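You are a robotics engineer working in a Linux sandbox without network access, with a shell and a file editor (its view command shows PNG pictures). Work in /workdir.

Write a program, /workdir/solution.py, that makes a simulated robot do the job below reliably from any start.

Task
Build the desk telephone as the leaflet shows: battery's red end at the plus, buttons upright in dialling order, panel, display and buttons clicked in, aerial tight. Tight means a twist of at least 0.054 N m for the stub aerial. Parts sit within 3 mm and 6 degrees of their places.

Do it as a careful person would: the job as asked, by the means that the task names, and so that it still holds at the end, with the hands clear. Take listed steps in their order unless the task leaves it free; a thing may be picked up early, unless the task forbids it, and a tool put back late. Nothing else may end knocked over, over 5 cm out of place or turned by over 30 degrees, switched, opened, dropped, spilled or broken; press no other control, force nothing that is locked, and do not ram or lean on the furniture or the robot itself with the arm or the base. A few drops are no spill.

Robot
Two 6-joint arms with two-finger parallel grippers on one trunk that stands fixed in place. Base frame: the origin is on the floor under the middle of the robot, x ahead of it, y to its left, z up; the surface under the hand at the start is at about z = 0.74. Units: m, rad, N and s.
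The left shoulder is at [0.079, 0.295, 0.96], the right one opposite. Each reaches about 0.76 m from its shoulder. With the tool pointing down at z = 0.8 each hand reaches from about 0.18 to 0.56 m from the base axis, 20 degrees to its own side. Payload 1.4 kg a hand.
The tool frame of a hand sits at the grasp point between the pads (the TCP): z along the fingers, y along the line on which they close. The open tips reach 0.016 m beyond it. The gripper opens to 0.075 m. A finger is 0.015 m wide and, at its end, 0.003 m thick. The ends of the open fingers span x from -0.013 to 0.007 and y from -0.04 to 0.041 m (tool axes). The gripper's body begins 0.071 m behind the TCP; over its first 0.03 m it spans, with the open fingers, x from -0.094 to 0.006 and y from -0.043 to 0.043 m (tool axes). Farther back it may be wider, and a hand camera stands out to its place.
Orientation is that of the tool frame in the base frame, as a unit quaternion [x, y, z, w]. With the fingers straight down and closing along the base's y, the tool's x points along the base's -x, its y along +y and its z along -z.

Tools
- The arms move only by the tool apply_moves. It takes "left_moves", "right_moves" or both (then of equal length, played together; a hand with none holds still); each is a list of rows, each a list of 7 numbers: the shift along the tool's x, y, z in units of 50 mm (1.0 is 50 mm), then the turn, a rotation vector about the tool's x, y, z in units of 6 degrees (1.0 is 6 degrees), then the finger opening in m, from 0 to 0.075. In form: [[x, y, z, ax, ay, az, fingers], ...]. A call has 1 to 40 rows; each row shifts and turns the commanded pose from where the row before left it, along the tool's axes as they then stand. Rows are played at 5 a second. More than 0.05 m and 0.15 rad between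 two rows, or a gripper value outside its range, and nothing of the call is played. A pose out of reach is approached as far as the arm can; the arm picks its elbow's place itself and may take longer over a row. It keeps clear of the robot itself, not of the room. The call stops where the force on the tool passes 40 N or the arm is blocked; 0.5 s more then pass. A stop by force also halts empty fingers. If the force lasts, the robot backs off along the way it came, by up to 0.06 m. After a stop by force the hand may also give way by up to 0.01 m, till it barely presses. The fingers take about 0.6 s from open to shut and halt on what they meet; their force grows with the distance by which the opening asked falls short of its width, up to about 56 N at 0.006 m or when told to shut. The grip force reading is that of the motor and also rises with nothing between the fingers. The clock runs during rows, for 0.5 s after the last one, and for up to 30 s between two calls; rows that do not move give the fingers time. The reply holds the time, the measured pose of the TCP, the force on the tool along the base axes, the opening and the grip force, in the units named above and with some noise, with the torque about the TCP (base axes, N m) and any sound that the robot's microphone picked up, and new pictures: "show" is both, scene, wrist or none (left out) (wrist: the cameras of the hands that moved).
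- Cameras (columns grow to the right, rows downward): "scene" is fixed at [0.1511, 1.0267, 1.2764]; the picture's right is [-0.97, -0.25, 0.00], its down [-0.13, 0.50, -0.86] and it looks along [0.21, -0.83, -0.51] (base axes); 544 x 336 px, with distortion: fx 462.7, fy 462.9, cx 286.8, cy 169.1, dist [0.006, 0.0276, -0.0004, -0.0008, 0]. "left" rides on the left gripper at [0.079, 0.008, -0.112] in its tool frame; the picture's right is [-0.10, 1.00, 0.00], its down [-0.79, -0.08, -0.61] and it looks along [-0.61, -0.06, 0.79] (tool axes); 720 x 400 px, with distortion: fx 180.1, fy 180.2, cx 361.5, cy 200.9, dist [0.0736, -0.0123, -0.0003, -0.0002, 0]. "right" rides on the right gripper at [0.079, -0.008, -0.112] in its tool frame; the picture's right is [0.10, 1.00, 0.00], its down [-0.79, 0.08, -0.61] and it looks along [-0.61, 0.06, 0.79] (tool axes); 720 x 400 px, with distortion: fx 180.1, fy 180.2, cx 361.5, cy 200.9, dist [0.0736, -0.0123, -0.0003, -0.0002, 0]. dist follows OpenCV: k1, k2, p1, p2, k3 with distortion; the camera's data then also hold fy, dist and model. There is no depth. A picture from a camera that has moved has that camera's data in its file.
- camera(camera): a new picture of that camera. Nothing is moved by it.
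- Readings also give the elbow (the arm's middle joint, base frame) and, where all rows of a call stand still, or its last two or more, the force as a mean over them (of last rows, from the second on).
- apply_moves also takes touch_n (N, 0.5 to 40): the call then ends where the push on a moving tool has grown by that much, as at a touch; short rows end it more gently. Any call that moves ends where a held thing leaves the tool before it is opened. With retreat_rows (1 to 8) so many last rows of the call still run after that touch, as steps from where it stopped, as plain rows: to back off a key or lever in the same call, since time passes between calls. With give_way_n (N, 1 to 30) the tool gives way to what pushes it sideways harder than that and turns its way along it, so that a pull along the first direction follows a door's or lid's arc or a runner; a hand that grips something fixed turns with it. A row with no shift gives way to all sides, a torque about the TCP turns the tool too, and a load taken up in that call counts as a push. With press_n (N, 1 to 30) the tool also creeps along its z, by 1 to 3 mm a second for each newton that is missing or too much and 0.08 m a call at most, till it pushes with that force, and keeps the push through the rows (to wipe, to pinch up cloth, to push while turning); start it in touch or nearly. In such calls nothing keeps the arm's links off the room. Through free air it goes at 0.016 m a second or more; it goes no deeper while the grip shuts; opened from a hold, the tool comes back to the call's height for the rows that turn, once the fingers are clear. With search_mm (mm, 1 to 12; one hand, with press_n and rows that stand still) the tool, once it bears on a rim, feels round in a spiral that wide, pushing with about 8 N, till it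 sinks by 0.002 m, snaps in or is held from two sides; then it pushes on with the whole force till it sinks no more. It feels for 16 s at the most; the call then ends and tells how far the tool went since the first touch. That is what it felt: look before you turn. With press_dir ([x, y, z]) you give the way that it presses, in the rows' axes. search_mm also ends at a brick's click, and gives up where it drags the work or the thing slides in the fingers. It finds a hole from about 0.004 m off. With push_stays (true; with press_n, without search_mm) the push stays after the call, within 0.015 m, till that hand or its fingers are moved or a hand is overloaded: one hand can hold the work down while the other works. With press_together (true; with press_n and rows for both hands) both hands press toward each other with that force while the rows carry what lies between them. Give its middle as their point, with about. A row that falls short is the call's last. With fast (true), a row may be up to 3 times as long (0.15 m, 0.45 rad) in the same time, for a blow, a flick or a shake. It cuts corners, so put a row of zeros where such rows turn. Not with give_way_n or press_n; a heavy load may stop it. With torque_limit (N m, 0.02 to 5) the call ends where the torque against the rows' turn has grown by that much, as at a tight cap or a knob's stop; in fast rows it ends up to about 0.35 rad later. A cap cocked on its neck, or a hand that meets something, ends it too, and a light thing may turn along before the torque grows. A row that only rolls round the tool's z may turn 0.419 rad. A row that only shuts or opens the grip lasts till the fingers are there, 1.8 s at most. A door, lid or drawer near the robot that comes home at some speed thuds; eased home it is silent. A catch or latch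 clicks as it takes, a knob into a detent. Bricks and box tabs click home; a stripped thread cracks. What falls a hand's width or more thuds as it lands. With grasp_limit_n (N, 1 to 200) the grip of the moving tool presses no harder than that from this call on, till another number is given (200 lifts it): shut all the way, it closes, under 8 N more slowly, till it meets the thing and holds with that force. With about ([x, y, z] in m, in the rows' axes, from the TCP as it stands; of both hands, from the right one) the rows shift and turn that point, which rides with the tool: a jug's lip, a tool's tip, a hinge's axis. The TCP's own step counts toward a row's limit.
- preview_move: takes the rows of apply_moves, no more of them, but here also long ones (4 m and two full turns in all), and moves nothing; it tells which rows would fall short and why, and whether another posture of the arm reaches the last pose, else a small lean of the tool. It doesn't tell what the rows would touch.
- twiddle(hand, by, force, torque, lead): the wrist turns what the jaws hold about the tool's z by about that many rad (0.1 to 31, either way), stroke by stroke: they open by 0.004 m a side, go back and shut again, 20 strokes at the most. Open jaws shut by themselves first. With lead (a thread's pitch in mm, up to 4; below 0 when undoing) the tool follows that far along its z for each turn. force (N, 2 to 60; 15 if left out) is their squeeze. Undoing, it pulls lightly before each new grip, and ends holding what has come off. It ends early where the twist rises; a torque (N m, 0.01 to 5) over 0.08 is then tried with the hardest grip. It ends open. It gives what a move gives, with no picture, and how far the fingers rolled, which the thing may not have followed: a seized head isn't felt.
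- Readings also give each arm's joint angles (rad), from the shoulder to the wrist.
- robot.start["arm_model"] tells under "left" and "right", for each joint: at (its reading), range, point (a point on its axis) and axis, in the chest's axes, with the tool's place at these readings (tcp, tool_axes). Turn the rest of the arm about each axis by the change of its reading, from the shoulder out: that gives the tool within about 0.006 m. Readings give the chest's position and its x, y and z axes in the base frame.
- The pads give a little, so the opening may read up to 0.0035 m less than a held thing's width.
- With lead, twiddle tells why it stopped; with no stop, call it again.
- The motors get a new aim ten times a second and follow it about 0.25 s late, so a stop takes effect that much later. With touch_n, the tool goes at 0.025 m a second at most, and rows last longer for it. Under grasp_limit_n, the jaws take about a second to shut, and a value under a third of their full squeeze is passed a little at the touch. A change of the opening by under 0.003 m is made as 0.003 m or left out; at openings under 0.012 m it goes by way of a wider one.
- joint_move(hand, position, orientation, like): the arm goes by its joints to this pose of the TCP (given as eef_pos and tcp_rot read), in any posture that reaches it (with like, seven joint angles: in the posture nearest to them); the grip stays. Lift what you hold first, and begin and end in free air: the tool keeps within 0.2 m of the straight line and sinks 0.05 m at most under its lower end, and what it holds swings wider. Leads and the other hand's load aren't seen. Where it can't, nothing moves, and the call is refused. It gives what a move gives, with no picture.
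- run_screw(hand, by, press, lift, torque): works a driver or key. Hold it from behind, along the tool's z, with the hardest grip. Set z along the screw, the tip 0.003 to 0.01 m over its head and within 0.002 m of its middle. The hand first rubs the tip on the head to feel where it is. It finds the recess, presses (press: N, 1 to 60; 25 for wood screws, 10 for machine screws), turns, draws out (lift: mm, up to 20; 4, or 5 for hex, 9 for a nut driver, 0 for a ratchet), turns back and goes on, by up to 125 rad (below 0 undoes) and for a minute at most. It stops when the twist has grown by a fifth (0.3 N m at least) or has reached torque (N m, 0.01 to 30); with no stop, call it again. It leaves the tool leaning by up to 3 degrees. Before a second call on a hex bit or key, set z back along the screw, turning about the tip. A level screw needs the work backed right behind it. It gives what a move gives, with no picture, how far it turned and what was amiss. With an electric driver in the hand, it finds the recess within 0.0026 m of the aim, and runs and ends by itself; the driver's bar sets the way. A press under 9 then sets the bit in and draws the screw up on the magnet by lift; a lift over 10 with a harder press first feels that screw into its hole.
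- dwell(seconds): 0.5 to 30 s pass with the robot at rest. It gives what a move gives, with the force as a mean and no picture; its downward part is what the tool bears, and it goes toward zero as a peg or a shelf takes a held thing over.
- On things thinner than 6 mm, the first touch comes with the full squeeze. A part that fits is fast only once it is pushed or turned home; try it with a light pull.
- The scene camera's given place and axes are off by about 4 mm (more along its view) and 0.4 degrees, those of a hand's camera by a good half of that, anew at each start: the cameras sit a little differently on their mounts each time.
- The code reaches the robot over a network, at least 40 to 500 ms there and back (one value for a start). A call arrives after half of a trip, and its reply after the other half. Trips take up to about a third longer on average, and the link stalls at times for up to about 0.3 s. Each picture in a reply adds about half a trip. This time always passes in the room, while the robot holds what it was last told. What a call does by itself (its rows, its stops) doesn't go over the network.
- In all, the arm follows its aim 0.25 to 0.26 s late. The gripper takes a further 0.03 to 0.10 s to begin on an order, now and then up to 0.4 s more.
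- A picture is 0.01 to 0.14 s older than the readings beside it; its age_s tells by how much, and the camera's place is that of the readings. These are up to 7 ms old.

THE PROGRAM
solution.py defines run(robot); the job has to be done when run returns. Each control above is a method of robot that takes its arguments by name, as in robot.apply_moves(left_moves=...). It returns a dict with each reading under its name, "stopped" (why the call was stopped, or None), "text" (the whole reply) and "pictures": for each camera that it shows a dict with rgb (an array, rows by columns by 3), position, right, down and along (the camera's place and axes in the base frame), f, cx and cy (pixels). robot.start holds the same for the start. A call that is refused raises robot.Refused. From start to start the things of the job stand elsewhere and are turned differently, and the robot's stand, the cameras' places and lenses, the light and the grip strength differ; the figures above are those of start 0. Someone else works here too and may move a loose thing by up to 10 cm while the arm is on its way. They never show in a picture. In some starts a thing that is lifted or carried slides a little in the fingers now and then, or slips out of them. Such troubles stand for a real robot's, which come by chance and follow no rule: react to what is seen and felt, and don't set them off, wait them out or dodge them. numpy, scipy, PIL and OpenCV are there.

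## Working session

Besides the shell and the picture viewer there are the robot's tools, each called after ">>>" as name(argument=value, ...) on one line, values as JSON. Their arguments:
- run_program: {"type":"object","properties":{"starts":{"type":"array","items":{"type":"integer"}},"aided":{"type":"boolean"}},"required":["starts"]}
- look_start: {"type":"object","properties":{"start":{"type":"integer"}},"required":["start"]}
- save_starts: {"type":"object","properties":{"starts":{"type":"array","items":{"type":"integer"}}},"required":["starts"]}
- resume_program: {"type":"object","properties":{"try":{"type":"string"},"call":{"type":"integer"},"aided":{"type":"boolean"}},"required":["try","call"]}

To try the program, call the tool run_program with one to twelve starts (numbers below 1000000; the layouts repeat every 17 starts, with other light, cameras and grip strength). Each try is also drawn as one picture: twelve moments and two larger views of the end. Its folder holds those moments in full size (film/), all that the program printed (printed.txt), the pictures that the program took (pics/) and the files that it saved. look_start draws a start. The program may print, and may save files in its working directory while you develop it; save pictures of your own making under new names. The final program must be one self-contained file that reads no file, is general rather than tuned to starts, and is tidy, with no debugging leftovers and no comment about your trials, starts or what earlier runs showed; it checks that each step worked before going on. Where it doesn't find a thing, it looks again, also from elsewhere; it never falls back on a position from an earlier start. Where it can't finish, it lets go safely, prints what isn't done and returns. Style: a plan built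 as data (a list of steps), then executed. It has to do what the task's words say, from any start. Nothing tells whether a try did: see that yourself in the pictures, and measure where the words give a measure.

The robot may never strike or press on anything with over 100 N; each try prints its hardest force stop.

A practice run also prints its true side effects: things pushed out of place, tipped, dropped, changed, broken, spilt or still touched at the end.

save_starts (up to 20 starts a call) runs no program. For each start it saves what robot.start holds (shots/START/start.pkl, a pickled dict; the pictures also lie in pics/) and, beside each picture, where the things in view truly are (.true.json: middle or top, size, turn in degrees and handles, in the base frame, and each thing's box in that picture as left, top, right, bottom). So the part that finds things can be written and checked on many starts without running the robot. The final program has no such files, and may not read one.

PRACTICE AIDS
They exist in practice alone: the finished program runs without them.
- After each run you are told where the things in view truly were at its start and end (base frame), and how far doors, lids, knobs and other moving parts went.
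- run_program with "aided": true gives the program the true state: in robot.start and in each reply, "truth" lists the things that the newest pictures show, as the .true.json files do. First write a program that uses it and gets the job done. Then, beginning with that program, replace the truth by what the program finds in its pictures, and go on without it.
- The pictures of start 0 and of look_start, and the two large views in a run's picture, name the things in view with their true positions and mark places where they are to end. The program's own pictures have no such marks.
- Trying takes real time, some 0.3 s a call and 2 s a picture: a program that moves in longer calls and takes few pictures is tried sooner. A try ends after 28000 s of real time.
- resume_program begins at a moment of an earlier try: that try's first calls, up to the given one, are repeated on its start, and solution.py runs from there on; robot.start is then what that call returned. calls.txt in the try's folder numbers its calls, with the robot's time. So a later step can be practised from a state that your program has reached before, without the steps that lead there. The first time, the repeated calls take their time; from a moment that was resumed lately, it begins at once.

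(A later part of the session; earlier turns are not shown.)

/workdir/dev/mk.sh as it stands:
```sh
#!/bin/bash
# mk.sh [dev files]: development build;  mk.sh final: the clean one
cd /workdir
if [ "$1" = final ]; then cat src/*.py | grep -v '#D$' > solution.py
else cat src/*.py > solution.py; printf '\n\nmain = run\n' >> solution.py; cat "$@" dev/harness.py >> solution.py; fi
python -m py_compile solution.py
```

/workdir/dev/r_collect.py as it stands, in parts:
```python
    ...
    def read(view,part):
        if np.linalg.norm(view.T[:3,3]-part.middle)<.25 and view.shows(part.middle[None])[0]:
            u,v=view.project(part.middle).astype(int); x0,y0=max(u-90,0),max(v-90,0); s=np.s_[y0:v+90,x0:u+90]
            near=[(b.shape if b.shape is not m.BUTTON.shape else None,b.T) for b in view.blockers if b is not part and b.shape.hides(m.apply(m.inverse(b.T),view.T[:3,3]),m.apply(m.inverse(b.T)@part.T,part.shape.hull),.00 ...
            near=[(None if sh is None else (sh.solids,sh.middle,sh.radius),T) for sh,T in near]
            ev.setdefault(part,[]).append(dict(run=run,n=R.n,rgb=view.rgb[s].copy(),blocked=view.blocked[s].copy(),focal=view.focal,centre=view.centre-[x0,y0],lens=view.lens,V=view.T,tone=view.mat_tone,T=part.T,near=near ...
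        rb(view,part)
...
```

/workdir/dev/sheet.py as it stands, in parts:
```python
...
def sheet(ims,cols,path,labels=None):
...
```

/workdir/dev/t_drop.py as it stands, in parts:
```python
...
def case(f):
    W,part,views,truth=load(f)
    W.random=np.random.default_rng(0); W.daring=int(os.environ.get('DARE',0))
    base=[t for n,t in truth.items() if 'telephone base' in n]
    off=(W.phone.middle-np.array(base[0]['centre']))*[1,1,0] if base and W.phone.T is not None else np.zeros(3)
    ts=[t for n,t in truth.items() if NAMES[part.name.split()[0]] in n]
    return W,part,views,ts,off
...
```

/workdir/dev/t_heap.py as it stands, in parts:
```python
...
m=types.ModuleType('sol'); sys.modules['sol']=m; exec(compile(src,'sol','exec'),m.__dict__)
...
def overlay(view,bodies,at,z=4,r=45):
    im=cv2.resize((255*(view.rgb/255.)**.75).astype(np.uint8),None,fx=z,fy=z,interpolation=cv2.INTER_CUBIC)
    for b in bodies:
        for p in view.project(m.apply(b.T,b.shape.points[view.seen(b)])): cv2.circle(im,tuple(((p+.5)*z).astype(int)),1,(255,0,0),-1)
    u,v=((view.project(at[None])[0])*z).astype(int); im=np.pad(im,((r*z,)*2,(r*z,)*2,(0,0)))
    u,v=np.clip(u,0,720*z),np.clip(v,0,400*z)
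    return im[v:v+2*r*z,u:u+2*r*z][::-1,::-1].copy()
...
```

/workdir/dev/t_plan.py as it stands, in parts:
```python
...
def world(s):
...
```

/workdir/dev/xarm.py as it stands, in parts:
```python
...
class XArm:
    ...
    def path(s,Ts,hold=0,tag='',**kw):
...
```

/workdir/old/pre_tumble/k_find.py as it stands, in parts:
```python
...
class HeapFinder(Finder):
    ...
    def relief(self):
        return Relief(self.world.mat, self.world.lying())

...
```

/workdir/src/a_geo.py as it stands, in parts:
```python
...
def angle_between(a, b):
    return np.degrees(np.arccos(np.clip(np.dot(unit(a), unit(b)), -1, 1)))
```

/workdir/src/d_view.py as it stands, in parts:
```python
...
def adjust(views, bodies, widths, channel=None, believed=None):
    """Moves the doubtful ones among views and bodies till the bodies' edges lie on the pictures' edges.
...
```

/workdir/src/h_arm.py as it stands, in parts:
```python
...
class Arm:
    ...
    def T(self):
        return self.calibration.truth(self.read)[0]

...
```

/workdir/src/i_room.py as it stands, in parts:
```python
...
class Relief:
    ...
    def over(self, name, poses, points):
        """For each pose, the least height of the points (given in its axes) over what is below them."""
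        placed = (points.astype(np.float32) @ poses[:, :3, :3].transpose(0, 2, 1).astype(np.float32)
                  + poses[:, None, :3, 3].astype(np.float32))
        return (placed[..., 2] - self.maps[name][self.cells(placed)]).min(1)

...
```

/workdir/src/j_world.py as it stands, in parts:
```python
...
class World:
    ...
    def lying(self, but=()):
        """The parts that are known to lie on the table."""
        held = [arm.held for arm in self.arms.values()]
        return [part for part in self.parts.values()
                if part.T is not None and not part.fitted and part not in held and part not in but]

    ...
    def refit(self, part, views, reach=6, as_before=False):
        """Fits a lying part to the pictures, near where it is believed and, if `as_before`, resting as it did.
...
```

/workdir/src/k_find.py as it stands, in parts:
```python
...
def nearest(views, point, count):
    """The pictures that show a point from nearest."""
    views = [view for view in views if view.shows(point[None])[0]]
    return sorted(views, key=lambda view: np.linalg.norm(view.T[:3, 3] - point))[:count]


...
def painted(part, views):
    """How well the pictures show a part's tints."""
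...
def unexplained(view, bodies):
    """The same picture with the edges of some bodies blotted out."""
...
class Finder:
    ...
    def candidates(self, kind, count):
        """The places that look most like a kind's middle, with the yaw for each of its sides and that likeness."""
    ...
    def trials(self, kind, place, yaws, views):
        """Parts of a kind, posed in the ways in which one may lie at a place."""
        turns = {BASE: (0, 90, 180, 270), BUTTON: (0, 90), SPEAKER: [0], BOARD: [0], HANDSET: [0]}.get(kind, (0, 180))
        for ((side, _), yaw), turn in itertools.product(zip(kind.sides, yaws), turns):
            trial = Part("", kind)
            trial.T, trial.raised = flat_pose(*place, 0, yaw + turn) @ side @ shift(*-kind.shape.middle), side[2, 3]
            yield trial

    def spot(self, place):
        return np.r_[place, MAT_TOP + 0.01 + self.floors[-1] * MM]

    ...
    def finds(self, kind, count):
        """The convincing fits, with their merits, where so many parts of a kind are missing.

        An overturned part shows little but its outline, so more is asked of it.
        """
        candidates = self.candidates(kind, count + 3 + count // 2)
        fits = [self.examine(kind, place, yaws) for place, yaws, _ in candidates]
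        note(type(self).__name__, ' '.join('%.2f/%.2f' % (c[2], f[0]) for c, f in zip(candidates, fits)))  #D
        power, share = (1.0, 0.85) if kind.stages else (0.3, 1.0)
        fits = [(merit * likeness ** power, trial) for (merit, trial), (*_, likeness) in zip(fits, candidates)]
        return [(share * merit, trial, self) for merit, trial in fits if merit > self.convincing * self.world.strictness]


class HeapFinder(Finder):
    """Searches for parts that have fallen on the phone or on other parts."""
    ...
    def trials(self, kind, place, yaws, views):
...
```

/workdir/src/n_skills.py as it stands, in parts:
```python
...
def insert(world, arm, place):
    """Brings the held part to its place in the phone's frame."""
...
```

```bash
cd /workdir; cat src/m_look.py src/o_plan.py
```

```text
# ---------------------------------------------------------------- looking round, and looking for what has gone astray

# For the right hand, and mirrored for the left: from the mat's middle ahead and sideways (m), height, yaw, pitch
SURVEY = [(-0.06, -0.26, 0.89, 0, -10), (0.0, -0.34, 0.86, -60, 0), (0.03, -0.30, 0.85, 10, 20),
          (-0.03, -0.29, 0.85, 85, -10), (-0.09, -0.16, 0.85, -60, -15), (0.02, -0.12, 0.85, 25, 10),
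          (-0.06, -0.06, 0.86, 75, -5)]
OUTLOOKS = np.array([spin("z", yaw) @ spin("y", 180 - pitch) for yaw in range(0, 360, 30) for pitch in (0, 25, 45)])
LARGE_TO_SMALL = BASE, CASED, PANEL, HANDSET, BOARD, DISPLAY, BATTERY, SPEAKER, AERIAL, BUTTON


def clear_way(world, arm):
    """Sends the other arm to its rest."""
    other = world.other(arm)
    if np.linalg.norm(other.T[:3, 3] - RESTS[other.side][:3, 3]) > 0.04:
        world.travel(other, RESTS[other.side])


def viewpoint(world, arm, ahead, sideways, height, yaw, pitch):
    """The tool's pose for a look at the mat, drawn toward the shoulder as far as the reach demands."""
    wanted = flat_pose(*(world.mat.T[:2, 3] + [ahead, sideways]), height, yaw) @ spin("y", 180 - pitch)
    homeward = np.r_[0.33, arm.chain.points[0, 1], height] - wanted[:3, 3]
    poses = np.array([shift(*share * homeward) @ wanted for share in np.linspace(0, 1, 21)])
    q, room = arm.calibration.postures(poses)
    free = world.relief(arm).clearance(arm, poses, q, OPEN, False)
    return poses[np.argmax((room > 0.1) & (free > 0.02))]


def look_round(world, arm):
    """Pictures of an arm's half of the mat from several viewpoints, with the fingers open."""
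    clear_way(world, arm)
    arm.opening, mirror, views = OPEN, -1 if arm.side == "left" else 1, []
    for ahead, sideways, height, yaw, pitch in SURVEY:
        world.travel(arm, viewpoint(world, arm, ahead, sideways * mirror, height, yaw * mirror, pitch))
        views.append(world.look(arm))
    return views


def sharpness(arm, relief, cameras, points, normals):
    """How many pixels a millimetre of each spot's surface takes up for each pose of a hand's camera (0 if hidden)."""
    sights = cameras[:, None, :3, 3] - points
    local = -sights @ cameras[:, :3, :3]
    depth = np.maximum(local[..., 2], 0.01)
    inside = (abs(local[..., 0]) < 1.45 * depth) & (abs(local[..., 1]) < 0.85 * depth)
    sharp = inside * np.maximum((unit(sights) * normals).sum(-1) - 0.2, 0) / 0.8 * 0.18 / depth
    index = np.nonzero(sharp > 0.3)
    hidden = gripper(round(OPEN / MM)).hides(arm.mount[:3, 3], apply(arm.mount, local[index]), 0.008)
    for way in (0.004, 0.012, 0.02, 0.03, 0.045) if relief else ():
        passed = (points + 0.004 * normals)[index[1]] + way * unit(sights[index])
        hidden |= passed[:, 2] - 0.003 * (1 - normals[index[1], 2]) < relief.maps["fine"][relief.cells(passed)]
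    sharp[index] *= ~hidden
    return sharp * (sharp > 0.3)


def look_at(world, points, normals=UP, weights=1.0, before=(), enough=1.0):
    """A picture that shows spots well, the first of them for sure, and not from where those `before` were taken.

    Sharper than `enough` pixels a millimetre they need not be. Returns None if no hand can take one.
    """
    normals, choices = np.broadcast_to(normals, points.shape), []
    steps = np.arange(-4, 5) * 0.03
    eyes = grid(steps, steps, MAT_TOP + np.array([0.06, 0.08, 0.11, 0.145, 0.18, 0.23])) + points[0] * [1, 1, 0]
    novelty = np.prod([np.ones(len(eyes))] + [ramp(np.linalg.norm(eyes - view.T[:3, 3], axis=1), 0.01, 0.07)
                                               for view in before], axis=0)
    for arm in world.arms.values():
        relief = world.relief(arm)
        cameras = np.tile(OUTLOOKS @ arm.mount, (len(eyes), 1, 1, 1))
        cameras[..., :3, 3] = eyes[:, None]
        cameras = cameras.reshape(-1, 4, 4)
        sharp = np.minimum(sharpness(arm, relief if normals[0, 2] < 0.5 else None, cameras, points, normals), enough)
        scores = (sharp ** 2 * weights).sum(1) * (sharp[:, 0] > 0.55 * min(1.0, enough)) * novelty.repeat(len(OUTLOOKS))
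        tools = cameras[scores > 0] @ inverse(arm.mount)
        near = arm.chain.solve(tools)[1] > -0.1
        tools, scores = tools[near], scores[scores > 0][near]
        scores *= 1 - 0.3 * np.linalg.norm(tools[:, :3, 3] - arm.T[:3, 3], axis=1) - 0.1 * (1 + tools[:, 2, 2])
        for index in np.array_split(np.argsort(-scores), len(scores) // 600 + 1) if len(scores) else ():
            q, room = arm.calibration.postures(tools[index])
            fit = index[(room > 0.08) & (relief.clearance(arm, tools[index], q, OPEN, False) > 0.012)]
            if len(fit):
                choices.append((scores[fit[0]], arm, tools[fit[0]]))
                break
    if not choices:
        return None
    _, arm, tool = max(choices, key=lambda choice: choice[0])
    clear_way(world, arm)
    arm.opening = OPEN
    world.travel(arm, tool)
    return world.look(arm)


def find_missing(world, finders, count=1):
    """Gives the missing parts the best places that the finders have for them, the large ones first.

    Returns spots that may be worth a closer look: the last of the `count` likeliest for the largest part left over.
    """
    spots = []
    for kind in LARGE_TO_SMALL:
        waiting = [part for part in world.missing() if part.kind is kind]
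        kinds = [kind] * bool(waiting) + [OVERTURNED[kind] for part in waiting if part.fallen and kind in OVERTURNED]
        finds = [find for finder in finders for sort in kinds for find in finder.finds(sort, len(waiting))]
        for _, trial, finder in sorted(finds, key=lambda find: -find[0]):
            if waiting and finder.possible(kind, trial.middle[None, :2])[0]:
                part = waiting.pop(0)
                part.kind, part.T, part.leeway = trial.kind, trial.T, trial.leeway
                part.perched, part.raised = trial.perched, trial.raised
                note('  found', part.name, part.middle.round(3), part.perched, part.T[2, :3].round(2))  #D
        if waiting and not spots:
            spots = [finder.spot(place) for finder in finders for place, *_ in finder.candidates(kind, count)[-2:]]
    return spots


def search(world, views, middle=None, span=1.0):
    """Looks for the missing parts in some pictures, and in further ones of the likeliest places.

    While a large part is missing, the smaller ones are sought afresh each time, as one may have been given its place.
    """
    sought = world.missing()
    for count in range(1, 5):
        fallen = any(part.fallen for part in world.missing()) and world.phone.T is not None
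        finders = [sort(world, views, middle, span) for sort in (Finder, HeapFinder)[:1 + fallen]]
        spots = find_missing(world, finders, count)
        if not world.missing() or count == 4:
            return
        for spot in spots:
            view = look_at(world, spot[None], before=views)
            views = views + [view] * bool(view)
        largest = max(part.shape.radius for part in world.missing())
        for part in sought:
            if part.shape.radius < largest:
                part.lose(part.last_seen)


def seek(world):
    """Finds the parts that have gone astray: round where they last were, and else all over the table."""
    for part in world.missing():
        if part.T is None and part.last_seen is not None:
            print(f"Looking for the {part.name}.")
            spots = np.r_[[(0, 0, 0)], grid(*[(-0.09, -0.03, 0.03, 0.09)] * 2, [0])] + [*part.last_seen[:2], MAT_TOP]
            views, weights = [], np.ones(len(spots))
            for _ in range(3):
                view = look_at(world, spots, weights=weights, before=views, enough=0.8)
                if view:
                    views.append(view)
                    weights *= np.where(view.shows(spots) & ~view.hidden(spots), 0.4, 1)
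            if views:
                search(world, views, part.last_seen, 0.13)
    if world.missing():
        search(world, [view for arm in world.arms.values() for view in look_round(world, arm)])
    if world.missing():
        for part in world.missing():
            part.fallen |= part.last_seen is not None
        raise Trouble("can't find the " + ", the ".join(part.name for part in world.missing()))


def account(world):
    """Makes sure of the parts that the latest pictures have not borne out, once those that have fallen are found."""
    for _ in range(6):
        for part in world.lying():
            if part.misses and not (part is world.phone and any(other.fallen for other in world.missing())):
                near = part.middle
                view = look_at(world, near[None], enough=1.1 if part.shape.radius < 0.05 else 0.8)
                support = world.refit(part, [view]) * painted(part, [view]) ** 0.5 if view else 0.0
                note(' check', part.name, '%.2f' % support, (part.middle - near) / MM)  #D
                part.misses = 0
                if support < 0.45 * world.strictness:
                    part.lose(near)
        if not world.missing():
            return
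        seek(world)


def study(world, name):
    """Reads the loose buttons till it is clear which one has that name and which way it lies, as far as they show."""
    views = collections.defaultdict(list)
    while True:
        name_buttons(world)
        doubtful = [part for part in world.lying() if part.kind is BUTTON and part.margins[1] < CERTAIN]
        if world.parts[name] not in doubtful:
            return
        faces = [(part, part.T @ flip) for part in doubtful for flip in FLIPS[:1 if part.margins[0] > CERTAIN else 3:2]]
        faces = [(part, T) for part, T in faces if T[2, 2] > -0.5]
        waiting = [(part, T) for part, T in faces if len(views[part, tuple(T[:3, 2].round())]) < 2]
        if not waiting:
            return
        part, top = max(waiting, key=lambda face: (face[0].name == name, face[0].margins[0]))
        tried, tops = views[part, tuple(top[:3, 2].round())], np.array([top] + [T for _, T in faces])
        view = look_at(world, tops[:, :3, 3] + 0.017 * tops[:, :3, 2], tops[:, :3, 2], np.r_[3, np.ones(len(faces))],
                       tried, 1.4)
        note(' study', part.name, np.round(part.margins), len(doubtful), 'seen' if view else 'no view')  #D
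        tried += [view] if view else [None, None]


def survey(world):
    """Finds every part on the mat, and learns how the arms and their cameras truly sit."""
    views = []
    for arm in world.arms.values():
        views += look_round(world, arm)
        world.find_fingers(arm, views[-len(SURVEY):])
    find_missing(world, [Finder(world, views)])
    for part in world.lying():
        part.trust(5)
    sources, views = [view.source for view in views], None
    views = world.locate_anew(sources)
    for part in world.parts.values():
        part.lose(None)
    search(world, views)
    if world.missing():
        raise Trouble("can't find the " + ", the ".join(part.name for part in world.missing()))
    board = world.parts["board"]
    if abs(wrap(yaw_of(board.T) + 90)) > 90:
        board.T = board.T @ spin("z", 180)
    world.fixtures = [Body(rails_shape(), board.T)] if board.raised else []
    for view in views:
        view.blockers = world.lying()
        for part in view.blockers:
            if part.kind is BUTTON:
                read_button(view, part)


# ---------------------------------------------------------------- the job

def place_base(world):
    """Sets the base where the hands get at all its seats."""
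    account(world)
    base, goal = world.phone, bench_place(world)
    for _ in range(4 * (goal is not None)):
        hop = first_hop(world, base, goal, False)
        take(world, base, hop)
        set_down(world, hop.arm, hop.end @ base.kind.tools[hop.grip if hop.release is None else hop.release])
        account(world)
        if hop.release is None:
            return


def seat_part(world, name):
    """Brings a part into its seat, by way of as many fresh grips as that takes."""
    for _ in range(8):
        account(world)
        if world.parts[name].kind is BUTTON:
            study(world, name)
        part = world.parts[name]
        try:
            hop = first_hop(world, part, world.phone.T @ part.seat)
        except Stuck:
            if part.perched or not turn_in_place(world, part):
                dislodge(world, part)
            continue
        note('hop', name, '%.2f' % hop.cost, hop.release, hop.rise, np.round(part.margins))  #D
        place = inverse(world.phone.T) @ hop.end
        take(world, part, hop)
        if hop.release is None:
            insert(world, hop.arm, place)
            if part.push:
                hop.arm.press(part.push)
            return leave(world, part, hop.arm)
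        set_down(world, hop.arm, hop.end @ part.kind.tools[hop.release])
    raise Trouble(f"the {name} does not come to lie as it is needed")


def fit(world, name):
    """Seats a part and, if it is of the sort that clicks in, sees that it does. Once it has, it is left alone."""
    if not world.sounds.clicked:
        seat_part(world, name)
    part = world.parts[name]
    if part.push and not world.sounds.clicked:
        click_in(world, part)
    world.join(part)


def withdraw(world):
    recover(world)
    for arm in world.arms.values():
        world.travel(arm, RESTS[arm.side])


Step = collections.namedtuple("Step", "title action arguments", defaults=[()])
PLAN = [Step("find the mat", World.find_mat), Step("find the parts", survey), Step("set the base in place", place_base),
        *(Step(f"fit the {name}", fit, (name,)) for name in ("speaker", "battery", "board", "panel", "display")),
        *(Step(f"fit button {key}", fit, ("button " + key,)) for key in ["call", *"123456789*0#"]),
        Step("stand the aerial on its stud", fit, ("aerial",)), Step("screw the aerial tight", screw_on),
        Step("lay the handset in its cradle", fit, ("handset",)), Step("take the hands clear", withdraw)]


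def carry_out(world, step):
    """Tries a step a few times, freeing the hands in between. Returns whether it is done."""
    for attempt in range(12):
        world.daring = min(attempt // 3, 2)
        try:
            if attempt:
                recover(world)
            step.action(world, *step.arguments)
            return True
        except (Trouble, world.robot.Refused) as trouble:
            print(f"Trouble on the way to {step.title}: {trouble}.")
            note('TROUBLE', step.title, trouble)  #D
    return False


def run(robot):
    world = World(robot)
    for done, step in enumerate(PLAN):
        if not carry_out(world, step):
            carry_out(world, PLAN[-1])
            print("Not done:", "; ".join(step.title for step in PLAN[done:]))
            return
    print("The telephone is built.")
```

```bash
cd /workdir; cat src/n_skills.py
```

```text
# ---------------------------------------------------------------- taking, setting down and fitting

TIGHT = 0.085  # the twist (N m) that the aerial is given, safely over the 0.054 asked for
THREAD = 6 * np.pi  # about how far (rad) it turns till then
RUN_UP = 4


def overlap_of(part, T, tool):
    """How far the fingers reach down past the top of a part at T."""
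    return apply(T, part.shape.hull)[:, 2].max() - apply(tool, hand_points(0)[0])[:, 2].min()


def headroom(part, T, tool):
    """How far the tool has to rise for the fingers to be well above a part at T."""
    return max(HOVER, overlap_of(part, T, tool) + 0.02)


def roomy(world, arm, tool, opening):
    """An opening of the fingers, widened as far as they have room at that pose of the tool."""
    relief = world.relief(arm)
    free = np.array([relief.over("fine", tool[None], hand_points(round(opening / MM) + more)[0])[0]
                     for more in range(0, 21, 4)])
    steps = np.argmin(np.r_[free > min(free[0] - 0.0002, 0.002), False])
    return min(OPEN, opening + 0.004 * max(steps - 2, 0))


def reach_for(world, arm, part, grip, opening):
    """Brings the open fingers round a lying part, with the tool at `grip` in the part's frame.

    They keep well inside the board's edges, which overhang its rails.
    """
    clear_way(world, arm)
    arm.opening = opening if part.kind is BOARD else roomy(world, arm, part.T @ grip, opening)
    world.travel(arm, shift(z=headroom(part, part.T, part.T @ grip)) @ part.T @ grip)
    before = part.T
    support = world.refit(part, [world.look(arm)], as_before=True)
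    note(' take', part.name, arm.side, 'lean %.0f' % angle_between(arm.T[:3, 2], -UP), 'sup %.2f' % support, mmdeg(gap(part.T, before)))  #D
    part.misses = 1
    if support < 0.45 * world.strictness:
        part.T = before
        raise Trouble(f"the {part.name} is not where it was")
    goal = shift(z=0.0015 * (part.fumbles % (3 if part.perched else 2))) @ part.T @ grip
    part.fumbles += 1
    above = shift(z=overlap_of(part, part.T, goal) + 0.002) @ goal
    arm.step(above)
    arm.settle(above, 2.0, 1.2)
    arm.step(goal)
    arm.settle(goal, 1.3, 1.5)


def take(world, part, hop):
    """Grips a lying part, learns how it sits in the fingers and lifts it a little."""
    arm, width, grip = hop.arm, part.kind.widths[hop.grip], part.kind.tools[hop.grip]
    part.T = hop.start
    world.sounds.clear()
    reach_for(world, arm, part, shift(*hop.rise * part.T[2, :3]) @ grip,
              width + (0.03 if part.kind is AERIAL and part.T[2, 2] > 0.9 else 0.012))
    e = mmdeg(gap(arm.T, part.T @ grip))  #D
    arm.set_fingers(0, 4)
    if not -0.004 < arm.width - width < 0.0015:
        raise Trouble(f"the fingers missed the {part.name}")
    view = world.look(arm)
    off = gap(inverse(arm.T) @ part.T @ grip, np.eye(4)) * [1, 0, 1, 0, 1, 0]
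    arm.held, arm.grip, arm.hold = part, hop.grip, nudge(np.eye(4), off) @ inverse(grip)
    level = np.r_[np.cross(arm.T[2, :3], [0, 1, 0]), 0, 0, 0] * 1.5 * MM
    H = arm.hold  #D
    upright = np.r_[arm.T[2, :3], 0, 0, 0] * np.sqrt(arm.calibration.truth(arm.read)[1][2, 2])
    arm.hold, arm.clearness = arm.fit_held(view, arm.hold,
                                           spread(0.3, 0.4) + np.outer(level, level) + np.outer(upright, upright))
    note('   grip', e, 'w %.1f' % (arm.width / MM), 'sup %.2f' % arm.clearness, mmdeg(gap(arm.hold, H)), 'sz %.2f' % (arm.calibration.truth(arm.read)[1][2, 2] ** .5 / MM))  #D
    if arm.clearness < 0.36 and part.fumbles < 3:
        let_go(world, arm, 0.012)
        raise Trouble(f"the {part.name} sits badly in the fingers")
    part.fumbles, part.fallen = 0, False
    arm.lift(0.025)


def let_go(world, arm, spare):
    part = arm.held
    opening = max(arm.width, part.kind.widths[arm.grip]) + spare + 0.018 * (part.kind is AERIAL)
    opening = roomy(world, arm, arm.T, opening)
    arm.ease()
    arm.held = None
    arm.set_fingers(opening)
    if part.kind is OVERTURNED[HANDSET]:
        arm.step(arm.T @ shift(z=-0.025))
    arm.lift(headroom(part, arm.T @ arm.hold, arm.T))


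def set_down(world, arm, tool):
    """Sets the held part down on the mat, with the tool about at that pose, and sees how it has come to lie."""
    part = arm.held

    def resting(T):
        lowest = min(apply(T @ arm.hold, part.shape.hull)[:, 2].min(), apply(T, hand_points(0)[0])[:, 2].min())
        return shift(z=MAT_TOP - lowest) @ T

    world.travel(arm, shift(z=0.02) @ resting(tool))
    arm.watch_held(world.look(arm))
    arm.step(shift(z=0.004) @ resting(tool))
    if arm.push < 10:
        arm.step(shift(z=-0.0005) @ resting(arm.T))
    note('   put', 'z %.1f' % ((arm.T[2, 3] - resting(arm.T)[2, 3]) / MM), arm.push, 'tilt %.0f' % angle_between((arm.T @ arm.hold)[:3, 2], UP))  #D
    part.T, part.perched, part.raised, part.misses = laid_flat(part.shape, arm.T @ arm.hold), False, 0.0, 1
    part.trust(4)
    let_go(world, arm, 0.012)
    if part.T[2, 2] > 0.5 and part.kind.stages:
        return part.lose(part.middle)
    if part.T[2, 2] > 0.5:
        best = part.evidence.max(1, keepdims=True)
        part.evidence, part.margins = np.maximum(part.evidence, best - CERTAIN / 2), (0, 0)
    expected = part.T
    support = world.refit(part, [world.look(arm)])
    part.misses = int(support < 0.5 or apart(part.T, expected, 6.5, 15))
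    note('   lies %.2f' % support, mmdeg(gap(part.T, expected)))  #D


def turn_in_place(world, part):
    """Pinches a long part askew where no hand can take it squarely, and turns it to point at that hand's shoulder.
    Returns whether there was a way to do so."""
    arms, kind, middle = list(world.arms.values()), part.kind, part.middle

    def about(degrees):
        return shift(*middle) @ spin("z", degrees) @ shift(*-middle)

    skews = np.repeat([-45, -35, -25, -15, 15, 25, 35, 45], len(kind.twins))
    poses = np.array([about(skew) for skew in skews]) @ part.T @ np.tile(kind.twins, (8, 1, 1))
    costs = np.array([effort(world, arm, world.relief(arm, but=[part]), kind, poses, 0.04) for arm in arms])
    costs += abs(skews[:, None]) / 100
    a, k, grip = np.unravel_index(costs.argmin(), costs.shape)
    arm, outward, tool = arms[a], middle - arms[a].chain.points[0], poses[k] @ kind.tools[grip]
    turn = wrap(np.degrees(np.arctan2(outward[1], outward[0])) - yaw_of(tool), 180) + 0.2 * skews[k]
    if not np.isfinite(costs.min()) or abs(skews[k] + turn) < 25:
        return False
    reach_for(world, arm, part, inverse(part.T) @ tool, kind.widths[grip] + 0.04)
    arm.set_fingers(0, 5)
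    note('   turn', skews[k], turn, arm.width, kind.widths[grip])  #D
    part.lose(middle)
    part.fumbles, start = 0, arm.T
    for share in (0.3, 0.6, 0.9, 1):
        arm.step(shift(z=0.004 * (share < 1)) @ about(share * turn) @ start, rest=1)
    arm.set_fingers(arm.width + 0.02)
    arm.lift(0.05)
    return True


def dislodge(world, part):
    """Pinches a part that lies wedged or aslant wherever the fingers have room, and sets it down in the open."""
    arms, kind, relief = list(world.arms.values()), makeshift(part), world.relief(None, but=[part])
    spots = grid(np.arange(-0.13, 0.1, 0.02), np.arange(-0.38, 0.39, 0.02)) + world.mat.T[:2, 3] - part.middle[:2]
    places = np.array([shift(*spot) @ grounded(part.shape, part.T) for spot in spots])
    crowding = (relief.over("links", places, part.shape.bulk) < 0) + np.linalg.norm(spots, axis=1)
    free = [k for k in np.argsort(crowding) if relief.over("coarse", places[[k]], part.shape.bulk)[0] > 0][:80:2]
    costs = np.array([effort(world, arm, world.relief(arm, but=[part]), kind, np.r_[[part.T], places[free]], 0.006)
                      for arm in arms])
    costs = costs[:, :1] + costs[:, 1:] + crowding[free, None]
    if not np.isfinite(costs).any():
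        part.lose(part.middle)
        raise Trouble(f"no hand can get at the {part.name}")
    a, k, grip = np.unravel_index(costs.argmin(), costs.shape)
    note('   dislodge', costs.min(), kind.widths[grip], places[free[k]][:3, 3])  #D
    arm = arms[a]
    reach_for(world, arm, part, kind.tools[grip], kind.widths[grip] + 0.006)
    arm.set_fingers(0, 5)
    arm.held, arm.hold, arm.grip, arm.clearness = part, inverse(arm.T) @ part.T, part.kind.widths.argmin(), 0.0
    arm.lift(0.03)
    set_down(world, arm, places[free[k]] @ kind.tools[grip])
    part.fallen = True
    part.lose(apply(places[free[k]], part.shape.middle))


def insert(world, arm, place):
    """Brings the held part to its place in the phone's frame."""
    part, phone = arm.held, world.phone
    home = min(part.depth - 0.0022, 0.003)

    def above(height):
        return shift(z=height) @ phone.T @ place @ inverse(arm.hold)

    def is_in(off, slack=0.0):
        return (off[2] < min(home + slack, part.depth - 0.0015)
                and np.hypot(*off[:2]) < np.clip(part.depth - off[2] - 0.001, 0.002, 0.0045))

    def sight(pushed=False):
        if not arm.watch_held(world.look(arm), range(-8 * pushed, 13)):
            raise Trouble(f"the {part.name} is no longer seen in the fingers")
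        if phone.misses:
            raise Trouble("the base is not where it was")
        note('    sight off', mmdeg(gap(arm.T @ arm.hold, phone.T @ place)), 'push', arm.push)  #D

    world.travel(arm, above(part.depth + 0.016))
    sight()
    for attempt in range(5):
        arm.step(above(part.depth + 0.005), 0.008 * (attempt > 0))
        sight(attempt > 0)
        n = world.robot.n  #D
        arm.settle(above(part.depth + 0.003), 0.6, 0.8, arm.hold[:3, 3])
        note('    settled in', world.robot.n - n, mmdeg(gap(arm.T @ arm.hold, above(part.depth + 0.003) @ arm.hold)))  #D
        arm.step(shift(z=arm.error(above(part.depth - 0.0055), arm.hold[:3, 3])[2]) @ arm.T)
        note('    kin', mmdeg(gap(arm.T @ arm.hold, above(0) @ arm.hold)), extra(arm.reply))  #D
        arm.feel(phone.T @ place, is_in)
        if world.sounds.clicked:
            return
        view, hold = world.look(arm, False), arm.hold
        arm.watch_held(view, () if attempt % 2 else range(-8, 1))
        off = gap(view.T @ inverse(arm.mount) @ arm.hold, phone.T @ place)
        note('    sight off', mmdeg(off), 'push', arm.push)  #D
        if world.sounds.clicked or is_in(off, 0.0005 + 0.0007 * attempt):
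            return
        arm.hold = hold
        arm.lift(max(0.012, part.depth + 0.006 - off[2]))
    raise Trouble(f"the {part.name} does not go in")


def leave(world, part, arm):
    """Lets go of a part in its seat and makes sure, if need be from several sides, that it has stayed there."""
    phone = world.phone
    part.T, part.perched = phone.T @ part.seat, True
    part.trust(3)
    let_go(world, arm, 0.007)
    views = [world.look(arm)]
    while True:
        part.T = phone.T @ part.seat
        support = world.refit(part, views, 4)
        off = np.sqrt(3 * np.mean(apply(part.T - phone.T @ part.seat, part.shape.points) ** 2))
        note('   done', part.name, '%.2f' % support, mmdeg(gap(part.T, phone.T @ part.seat)), '%.1f' % (off / MM), world.sounds)  #D
        if world.sounds.clicked or support > BORNE_OUT and off < 0.0027:
            return
        view = look_at(world, part.middle[None], before=views) if len(views) < 3 else None
        if not view:
            part.misses = int(support < 0.5)
            raise Trouble(f"the {part.name} has not stayed in its seat")
        views.append(view)


def click_in(world, part):
    """Presses on a part in its seat with the shut fingertips till it clicks."""
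    arms, poses = list(world.arms.values()), world.phone.T @ part.seat @ part.spot @ SPOT.twins
    reliefs = [world.relief(arm, but=[part]) for arm in arms]
    costs = np.array([effort(world, arm, relief, SPOT, poses, 0.0, True) for arm, relief in zip(arms, reliefs)])
    if not np.isfinite(costs.min()):
        raise Trouble(f"no hand can press on the {part.name}")
    a, twin, grip = np.unravel_index(costs.argmin(), costs.shape)
    arm, touch = arms[a], inverse(world.phone.T) @ poses[twin] @ SPOT.tools[grip]
    clear_way(world, arm)
    arm.opening = 0.0
    world.travel(arm, shift(z=HOVER) @ world.phone.T @ touch)
    for force in (part.push + 4, part.push + 11):
        world.look(arm)
        arm.step(shift(z=0.012) @ world.phone.T @ touch)
        arm.settle(shift(z=0.007) @ world.phone.T @ touch, 1.5, 3)
        arm.step(shift(z=-0.006) @ arm.T)
        arm.press(force)
        arm.lift(HOVER)
        if world.sounds.clicked:
            return
    part.forget_sign()
    raise Trouble(f"the {part.name} does not click in")


def widest_stroke(world, aerial):
    """The arm that has most room to turn the aerial, and its tool's poses in the phone's frame, in clockwise order."""
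    arms, seats = list(world.arms.values()), (world.phone.T @ aerial.seat)[None]
    costs = np.array([stroke_efforts(world, arm, world.relief(arm), seats)[:, 0] for arm in arms])
    if not np.isfinite(costs.min()):
        raise Trouble("no hand can turn the aerial")
    a, span, twin = np.unravel_index(costs.argmin(), costs.shape)
    note('  strokes', arms[a].side, SPANS[span], costs.min())  #D
    first = aerial.seat @ AERIAL.twins[::-1][twin]
    return arms[a], [first @ spin("z", -degrees) @ AERIAL.tools[0] for degrees in np.arange(0, SPANS[span] + 1, 2.5)]


def stroke(world, arm, tools, lag):
    """Grips the aerial afresh and turns it slowly through the tool's poses, but no farther than till it is tight.

    The open fingers first run up through a few of the poses, so that the joints' friction is steady when the twist is
    felt. `lag`, by which the aim has to lead there, is kept up to date. Returns how far (rad) the aerial has turned,
    and whether the twist stopped it.
    """
    phone = world.phone

    def aims(poses):
        return [nudge(arm.calibration.reading(phone.T @ tool), lag) for tool in poses]

    for _ in range(4):
        turn = wrap(yaw_of(arm.T) - yaw_of(phone.T @ tools[0]))
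        arm.command(aims([tools[0] @ spin("z", -share * turn) for share in (0.75, 0.5, 0.25)] + tools[:RUN_UP + 1]))
        world.look(arm)
        error = arm.error(phone.T @ tools[RUN_UP], (0, 0, TIP))
        note('   run up', (error / MM).round(1))  #D
        if np.linalg.norm(error * [1, 1, 0.5]) < 0.002:
            break
        lag[:3] += 0.8 * error
    arm.set_fingers(0, 4)
    if abs(arm.width - AERIAL.widths[0]) > 0.004:
        raise Trouble("the fingers missed the aerial")
    start, stopped = arm.T, False
    t0 = arm.reply[arm.side + '_wrist_torque'][2]  #D
    try:
        arm.command(aims(tools[RUN_UP + 1:]), torque_limit=TIGHT)
    except Halted:
        stopped = "torque" in str(arm.reply["stopped"])
    turned = wrap(yaw_of(start) - yaw_of(arm.T)) * DEG
    note('   stroke', '%.2f' % turned, '%.1f' % (world.parts['aerial'].screwed + turned), arm.width, t0, arm.reply[arm.side + '_wrist_torque'][2], arm.reply[arm.side + '_force'], str(arm.reply['stopped'])[:18], world.sounds)  #D
    arm.set_fingers(AERIAL.widths[0] + 0.018)
    return turned, stopped


def screw_on(world):
    """Turns the aerial down on its stud, stroke by stroke, till several fresh grips in a row can turn it no farther."""
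    aerial, phone = world.parts["aerial"], world.phone
    account(world)
    arm, tools = widest_stroke(world, aerial)
    rise, middle = shift(z=headroom(aerial, aerial.seat, tools[0])), tools[len(tools) // 2]
    clear_way(world, arm)
    arm.opening = AERIAL.widths[0] + 0.03
    world.travel(arm, rise @ phone.T @ middle)
    world.look(arm)
    arm.step(rise @ phone.T @ middle)
    arm.step(phone.T @ middle)
    lag, balks = gap(arm.aim, arm.read), 0
    for _ in range(15 + 600 // (len(tools) - RUN_UP)):
        turned, stopped = stroke(world, arm, tools, lag)
        aerial.screwed += turned
        balks = balks + 1 if stopped and turned < 0.2 else 0
        if balks >= (3 if aerial.screwed > THREAD - 1 else 6):
            return arm.lift(rise[2, 3])
    raise Trouble("the aerial does not come tight")


def put_aside(world, arm):
    """Sets the held part down at the nearest free place, or else where it was taken from."""
    part = arm.held
    arm.lift(0.025)
    tool, part.T = part.T @ inverse(arm.hold), arm.T @ arm.hold
    places = free_places(world, world.relief(None), part)
    if len(places):
        costs, grips = toppling(part.kind, effort(world, arm, world.relief(arm), part.kind, places, 0.012))
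        costs = costs[:, arm.grip] + np.linalg.norm(places[:, :2, 3] - part.T[:2, 3], axis=1)
        if np.isfinite(costs.min()):
            tool = places[costs.argmin()] @ part.kind.tools[grips[costs.argmin(), arm.grip]]
    set_down(world, arm, tool)


def recover(world):
    """Frees the hands after trouble: what they still hold is set down, and what they have lost counts as astray."""
    for arm in world.arms.values():
        if arm.held and world.sounds.clicked:
            let_go(world, arm, 0.007)
        elif arm.holding:
            put_aside(world, arm)
        elif arm.held:
            part, arm.held = arm.held, None
            part.fallen = True
            part.lose(apply(arm.T @ arm.hold, part.shape.middle))
        if arm.T[2, 3] < MAT_TOP + 0.1:
            arm.ease()
            arm.set_fingers(max(arm.opening, arm.width + 0.008))
            arm.lift(0.04)
```

```bash
cd /workdir; cat dev/t_drop.py; cat /tmp/t4.py; cat /tmp/base0.txt | head -80; ls /tmp/drops | tr '\n' ' '
```

```text
"t_drop.py pattern…: the finders on collected drops"
import sys; sys.path.insert(0,'/workdir/dev')
from t_heap import *
NAMES={'handset':'handset','speaker':'loudspeaker','battery':'cell pack','board':'circuit','panel':'keypad','display':'display','base':'telephone base','aerial':'aerial','button':'button'}
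def case(f):
    W,part,views,truth=load(f)
    W.random=np.random.default_rng(0); W.daring=int(os.environ.get('DARE',0))
    base=[t for n,t in truth.items() if 'telephone base' in n]
    off=(W.phone.middle-np.array(base[0]['centre']))*[1,1,0] if base and W.phone.T is not None else np.zeros(3)
    ts=[t for n,t in truth.items() if NAMES[part.name.split()[0]] in n]
    return W,part,views,ts,off
if __name__=='__main__':
    ims=[]; quiet='-q' in sys.argv
    if quiet: m.note=lambda *a:None
    for f in sorted({f for p in sys.argv[1:] for f in glob.glob('/tmp/drops/*%s*'%p)}):
        W,part,views,ts,off=case(f); t0=time.time(); line=os.path.basename(f)[:-4]
        m.find_missing(W,[F(W,views,part.last_seen,0.13) for F in (m.Finder,m.HeapFinder)[:1+(W.phone.T is not None)]])
        t=min(ts,key=lambda t:np.linalg.norm(t['centre']+off-(part.last_seen if part.T is None else part.middle))) if ts else None
        if t: line+=' true z %.0f tilt %s'%(t['centre'][2]*1000,t.get('tilt'))
        if part.T is None: line+='  NONE'
        else:
            line+='  found tilt %.0f perched %d'%(m.angle_between(part.T[:3,2],m.UP),part.perched)
            if t: line+=' off %s'%((part.middle-off-t['centre'])*1000).round(0)
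            try: h=m.first_hop(W,part,W.phone.T@part.seat) if part.seat is not None else None; line+=' hop %.2f'%(h.cost if h else 0)
            except m.Trouble as e:
                line+=' STUCK'
                def rf(world,arm,part,grip,opening): raise End('%s lean %.0f w %.0f'%(arm.side,m.angle_between((part.T@grip)[:3,2],-m.UP),opening*1000))
                m.reach_for=rf
                try: m.dislodge(W,part)
                except (End,m.Trouble) as e: line+=' '+str(e)
        print(line,'%.0f s'%(time.time()-t0),flush=True)
        big=part.shape.radius>0.03
        at=np.array(t['centre'])+off if t else np.r_[part.last_seen[:2],0.77]
        ims+=[overlay(v,[part]*(part.T is not None),at,2 if big else 3,105 if big else 70) for v in views[:3]]
    sheet(ims[:12],3,'/tmp/a.png')
"merits of true and false candidates"
import sys; sys.path.insert(0,'/workdir/dev')
from t_drop import *
m.note=lambda *a:None
for f in sorted({f for p in sys.argv[1:] for f in glob.glob('/tmp/drops/*%s*'%p)}):
    W,part,views,ts,off=case(f); rows=[]
    if not ts: continue
    for F in (m.Finder,m.HeapFinder)[:1+(W.phone.T is not None)]:
        H=F(W,views,part.last_seen,0.13)
        for kind in [part.kind]+[m.OVERTURNED[part.kind]]*(part.kind in m.OVERTURNED) if part.kind in m.OVERTURNED else [part.kind]:
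            for place,yaws,l in H.candidates(kind,4):
                merit,tr=H.examine(kind,place,yaws)
                if tr is None: continue
                t=min(ts,key=lambda t:np.linalg.norm(t['centre']+off-tr.middle))
                d=np.linalg.norm(t['centre']+off-tr.middle)*1000; dt=abs(m.angle_between(tr.T[:3,2],m.UP)-t.get('tilt',0))
                rows.append((os.path.basename(f)[:-4],F.__name__[0],bool(kind.stages),float(l),float(merit),float(d),float(dt),tr.shape.radius))
    pickle.dump(rows,open('/tmp/rows_%s.pkl'%os.path.basename(f)[:-4],'wb'))
    def cls(r): return 'T' if r[5]<4 and (r[6]<12 or 'button' in r[0]) else 'n' if r[5]<15 else 'F'
    print(rows[0][0][:3]+rows[0][0][9:],' | '.join(c+' '+' '.join('%s%s%02d/%02d'%(r[1],'o'*r[2],r[3]*100,r[4]*100) for r in sorted(rows,key=lambda r:-r[4]) if cls(r)==c)[:36] for c in 'TnF'),flush=True)
046_start21_0050_base true z 758 tilt 0  found tilt 0 perched 0 off [11.  4.  0.] hop 0.00 6 s
046_start21_0070_speaker true z 760 tilt 7  found tilt 7 perched 1 off [-1. -1.  0.] hop 0.01 6 s
046_start21_0157_panel true z 758 tilt 0  found tilt 0 perched 0 off [-1. -0. -1.] hop 0.79 15 s
053_start19_0066_speaker true z 753 tilt 0  found tilt 0 perched 0 off [-0. -1.  0.] hop 0.00 7 s
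053_start19_0115_battery true z 752 tilt 0  found tilt 1 perched 0 off [-0.  0.  0.] hop 0.00 9 s
053_start19_0183_panel true z 780 tilt 1  found tilt 1 perched 1 off [ 0.  1. -1.] hop 0.00 14 s
053_start19_0287_display true z 762 tilt 36  found tilt 0 perched 0 off [-1.  3. -6.] STUCK 12 s
053_start22_0066_speaker true z 769 tilt 0  found tilt 0 perched 1 off [ 1.  0. -1.] hop 0.00 6 s
053_start22_0110_battery true z 774 tilt 90  NONE 4 s
053_start26_0064_speaker true z 755 tilt 168  NONE 6 s
053_start26_0098_speaker true z 755 tilt 168  NONE 6 s
053_start27_0067_speaker true z 758 tilt 180  found tilt 174 perched 1 off [-1.  0. -1.] hop 4.35 5 s
053_start27_0102_speaker true z 753 tilt 0  found tilt 0 perched 0 off [ 0.  0. -1.] hop 0.00 5 s
053_start27_0144_battery true z 759 tilt 9  found tilt 7 perched 1 off [1. 0. 0.] hop 0.01 3 s
053_start27_0204_board true z 771 tilt 24  found tilt 24 perched 1 off [-0.  1. -0.] hop 0.11 2 s
053_start27_0292_display true z 769 tilt 0  found tilt 1 perched 1 off [1. 0. 1.] hop 0.07 8 s
053_start27_0362_button true z 753 tilt 90  found tilt 4 perched 0 off [-6. 92.  3.] hop 0.01 6 s
053_start27_0397_button true z 753 tilt 90  found tilt 90 perched 0 off [-1. -0. -0.] hop 3.60 8 s
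053_start27_0493_handset true z 785 tilt 17  NONE 11 s
053_start27_0561_handset true z 785 tilt 17  NONE 12 s
053_start30_0123_speaker true z 763 tilt 46  found tilt 37 perched 1 off [-0. -0. -1.] hop 0.92 6 s
053_start30_0192_battery true z 759 tilt 8  found tilt 5 perched 1 off [-0. -0.  0.] hop 0.02 4 s
053_start30_0296_display true z 755 tilt 0  found tilt 0 perched 0 off [0. 0. 0.] hop 0.04 7 s
053_start30_0347_handset true z 792 tilt 90  found tilt 89 perched 1 off [ 0. -0.  0.] hop 2.13 12 s
053_start30_0371_handset true z 764 tilt 0  found tilt 0 perched 0 off [-0.  1. -0.] hop 0.02 6 s
043_start19_0150_panel.pkl 043_start19_0437_button.pkl 043_start19_0461_button.pkl 043_start19_0603_button.pkl 043_start19_0687_button.pkl 043_start19_0814_aerial.pkl 043_start22_0065_speaker.pkl 043_start22_0109_battery.pkl 043_start22_0149_board.pkl 043_start22_0264_display.pkl 043_start22_0543_button.pkl 043_start22_0886_aerial.pkl 046_start17_0089_speaker.pkl 046_start17_0196_panel.pkl 046_start17_0241_display.pkl 046_start17_0404_button.pkl 046_start17_0610_button.pkl 046_start18_0114_board.pkl 046_start18_0216_display.pkl 046_start18_0607_button.pkl 046_start20_0241_display.pkl 046_start21_0050_base.pkl 046_start21_0070_speaker.pkl 046_start21_0157_panel.pkl 046_start23_0074_speaker.pkl 046_start29_0119_board.pkl 046_start29_0177_panel.pkl 046_start29_0270_button.pkl 046_start29_0422_button.pkl 046_start29_0566_button.pkl 046_start29_0631_button.pkl 046_start29_0974_button.pkl 046_start29_1060_button.pkl 046_start29_1171_button.pkl 046_start29_1433_handset.pkl 053_start19_0066_speaker.pkl 053_start19_0115_battery.pkl 053_start19_0183_panel.pkl 053_start19_0287_display.pkl 053_start22_0066_speaker.pkl 053_start22_0110_battery.pkl 053_start24_0067_speaker.pkl 053_start24_0113_battery.pkl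 053_start24_0185_panel.pkl 053_start24_0237_display.pkl 053_start26_0064_speaker.pkl 053_start26_0098_speaker.pkl 053_start27_0067_speaker.pkl 053_start27_0102_speaker.pkl 053_start27_0144_battery.pkl 053_start27_0204_board.pkl 053_start27_0292_display.pkl 053_start27_0362_button.pkl 053_start27_0397_button.pkl 053_start27_0493_handset.pkl 053_start27_0561_handset.pkl 053_start30_0123_speaker.pkl 053_start30_0192_battery.pkl 053_start30_0296_display.pkl 053_start30_0347_handset.pkl 053_start30_0371_handset.pkl 
```

```bash
pkill -f c_drops; cd /workdir; export OMP_NUM_THREADS=1 OPENBLAS_NUM_THREADS=1; dev/mk.sh >/dev/null; (timeout 560 python /tmp/t4.py 043_ 046_start17 046_start18 046_start20 > /tmp/t4a.txt 2>&1 &) ; timeout 560 python /tmp/t4.py 046_start23 046_start29 053_start24 053_start22 053_start26 053_start30_0123 > /tmp/t4b.txt 2>&1; sleep 20; cat /tmp/t4a.txt /tmp/t4b.txt
```

```text
04319_0150_panel T H47/65 | n F47/27 | F H12/28 H12/26 H11/25 F12/20 F12/14 F
04319_0437_button T F78/68 | n  | F F23/24 F22/16 F22/16 H17/13
04319_0461_button T F79/73 | n  | F F15/16 F16/16 F16/14
04319_0603_button T F69/57 | n  | F F19/24 F20/22 F15/16 H29/10 H27/08 H
04319_0687_button T  | n  | F F68/64 H54/16 H62/14 H42/14 H32/05
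04322_0065_speaker T H42/65 | n Ho53/41 Fo56/30 | F Ho46/21 H38/11 Ho43/11 H42/11 H43/11
04322_0109_battery T H43/73 | n Ho49/61 Fo39/30 Fo42/27 | F F24/19
04322_0149_board T H16/48 F18/25 | n  | F 
04322_0264_display T H72/83 | n Ho76/70 | F Fo44/40 Ho74/20 H33/13 Ho60/13 Ho52/
04322_0543_button T F72/65 | n  | F F13/22 F06/20 F14/19 H43/16 H41/13
04325_0049_speaker T H73/77 | n Ho58/68 | F Fo28/32 Ho38/32 H42/31 Fo14/27 Ho39/
04617_0089_speaker T H75/82 | n Ho71/63 | F Ho47/26 H52/22 Ho45/22 Ho38/21 H41/1
04617_0196_panel T H71/58 | n  | F H18/32 H18/27 H17/21
04617_0241_display T H45/72 F60/72 | n Ho61/67 Fo78/65 | F Fo47/47 Fo47/47 Ho43/44 Fo48/41 Ho47
04617_0404_button T F74/70 | n  | F F34/45 F29/44 F21/28 H64/20 H50/16
04617_0610_button T F80/66 | n H53/25 | F F29/43 F24/40 H24/37 F23/37
04618_0114_board T H30/49 F30/33 | n  | F 
04618_0216_display T H49/60 | n Ho70/58 | F Ho55/47 Ho52/43 Fo38/42 Fo36/29 Fo50
04618_0607_button T F81/69 | n  | F H08/14
04620_0241_display T Ho69/56 Fo80/55 | n H22/22 F23/20 | F Fo41/35 Ho49/25 Fo34/19 Fo32/19 Ho76
04623_0074_speaker T Ho45/54 Fo51/53 | n F39/20 | F Fo18/32 Fo18/29 Fo19/25 H47/24 Ho43/
04629_0119_board T H33/50 F32/29 | n  | F 
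04629_0177_panel T H52/61 F72/61 | n  | F F20/37 H24/36 F37/36 F21/31 H12/28 H
04629_0270_button T F56/67 | n H45/20 H41/12 | F F12/25 F12/24 F11/22 H50/14
04629_0422_button T F74/57 | n  | F F30/36 F31/33 F08/23 H35/13 H34/09 H
04629_0566_button T F69/65 | n  | F F12/26 F10/25 F18/24 H81/09 H32/08
04629_0631_button T F64/56 | n  | F H52/28 F15/21 F15/20 F10/17 H34/15 H
04629_0974_button T F66/56 | n  | F F32/41 F27/31 H41/23 H40/17 H31/15
04629_1060_button T  | n  | F F71/60 F06/22 F06/21 F07/20 H32/16 H
04629_1171_button T  | n  | F H59/50 H52/26 H37/17 H34/08
04629_1433_handset T Fo48/67 | n H51/41 F48/20 | F Fo26/25 F25/23 F24/16 F22/14 Fo23/13
05322_0066_speaker T H77/81 | n Ho71/50 | F Fo26/36 Ho51/31 H58/27 Fo18/25 Ho42/
05322_0110_battery T Ho33/56 | n Fo31/24 H06/15 H06/09 | F F06/06
05324_0067_speaker T H86/70 | n Ho63/32 | F Fo30/29 Fo19/21 Fo32/19 Ho31/17 H25/
05324_0113_battery T H50/67 | n Ho58/56 | F 
05324_0185_panel T H68/60 | n  | F H27/32 H16/32 H21/23 F06/07
05324_0237_display T F73/80 | n Fo78/51 Ho22/41 | F Fo31/31 Ho12/28 F12/25 Fo33/21 Fo42/
05326_0064_speaker T Ho52/39 Fo58/31 | n H55/22 F44/07 | F Fo20/40 Fo18/30 Ho48/23 Fo19/17 Ho47
05326_0098_speaker T Ho51/40 Fo63/23 | n H60/23 F36/09 | F Fo16/28 Ho49/24 Fo17/21 Fo28/19 Ho45
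05330_0123_speaker T  | n Ho49/31 Ho46/30 F28/29 H35/28 | F Fo17/26 H47/26 Ho45/17 H38/11 H40/11
```

```bash
cd /workdir; export OMP_NUM_THREADS=1 OPENBLAS_NUM_THREADS=1
python - <<'E'
import re
p='src/k_find.py'; s=open(p).read()
s=s.replace("""        power, share = (1.0, 0.85) if kind.stages else (0.3, 1.0)
""","""        power, share = (1 - 0.25 * self.world.daring, 0.85) if kind.stages else (0.3, 1.0)
""")
s=s.replace("""        return [(share * merit, trial, self) for merit, trial in fits if merit > self.convincing * self.world.strictness]
""","""        needed = self.convincing * self.world.strictness
        return [(share * merit, trial, self) for merit, trial in fits if merit > needed]
""")
open(p,'w').write(s)
E
dev/mk.sh; cat > /tmp/t5.py <<'E'
import sys; sys.path.insert(0,'/workdir/dev')
from t_drop import *
m.note=lambda *a:None
f=glob.glob('/tmp/drops/*%s*'%sys.argv[1])[0]
W,part,views,ts,off=case(f)
H=m.HeapFinder(W,views,part.last_seen,0.13)
kind=part.kind
t=ts[0]; print(t, len(views))
for place,yaws,l in H.candidates(kind,4):
    if np.linalg.norm(place-(t['centre']+off)[:2])>0.02: continue
    print('cand',place,l)
    vs=m.nearest(views,H.spot(place),4)
    for v in vs: v.blockers=W.lying()
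    rests=[m.unexplained(v,H.known) for v in vs]
    for tr in H.trials(kind,place,yaws,vs):
        s=W.refit(tr,vs,5)
        (novel,),(amount,)=m.adjust(rests,[tr],(1,))
        sunk=-H.relief.over('exact',tr.T[None],kind.shape.bulk)[0]
        print(((tr.middle-off-t['centre'])*1000).round(0), 'tilt %.0f'%m.angle_between(tr.T[:3,2],m.UP),'s %.2f novel %.2f amount %.1f paint %.2f sunk %.1f'%(s,novel,amount,m.painted(tr,vs),sunk*1000))
ims=[overlay(v,[],np.array(t['centre'])+off,4,60) for v in views[:3]]
sheet(ims,3,'/tmp/a.png')
E
python /tmp/t5.py 053_start30_0123
```

```text
{'name': 'round loudspeaker', 'centre': [0.365, 0.157, 0.763], 'size': [0.036, 0.036, 0.014], 'yaw': -144.0, 'tilt': 46, 'foot_top_z': [0.74, 0.786]} 3
cand [0.35 0.2 ] 0.3524436056613922
[0. 2. 7.] tilt 16 s 0.32 novel 0.28 amount 121.1 paint 1.00 sunk 1.3
[ 1.  1. 15.] tilt 23 s 0.32 novel 0.26 amount 126.1 paint 0.99 sunk -8.2
[-2. -4.  4.] tilt 19 s 0.37 novel 0.31 amount 98.7 paint 1.00 sunk 4.7
[6. 1. 4.] tilt 25 s 0.32 novel 0.26 amount 95.6 paint 0.97 sunk 3.9
```

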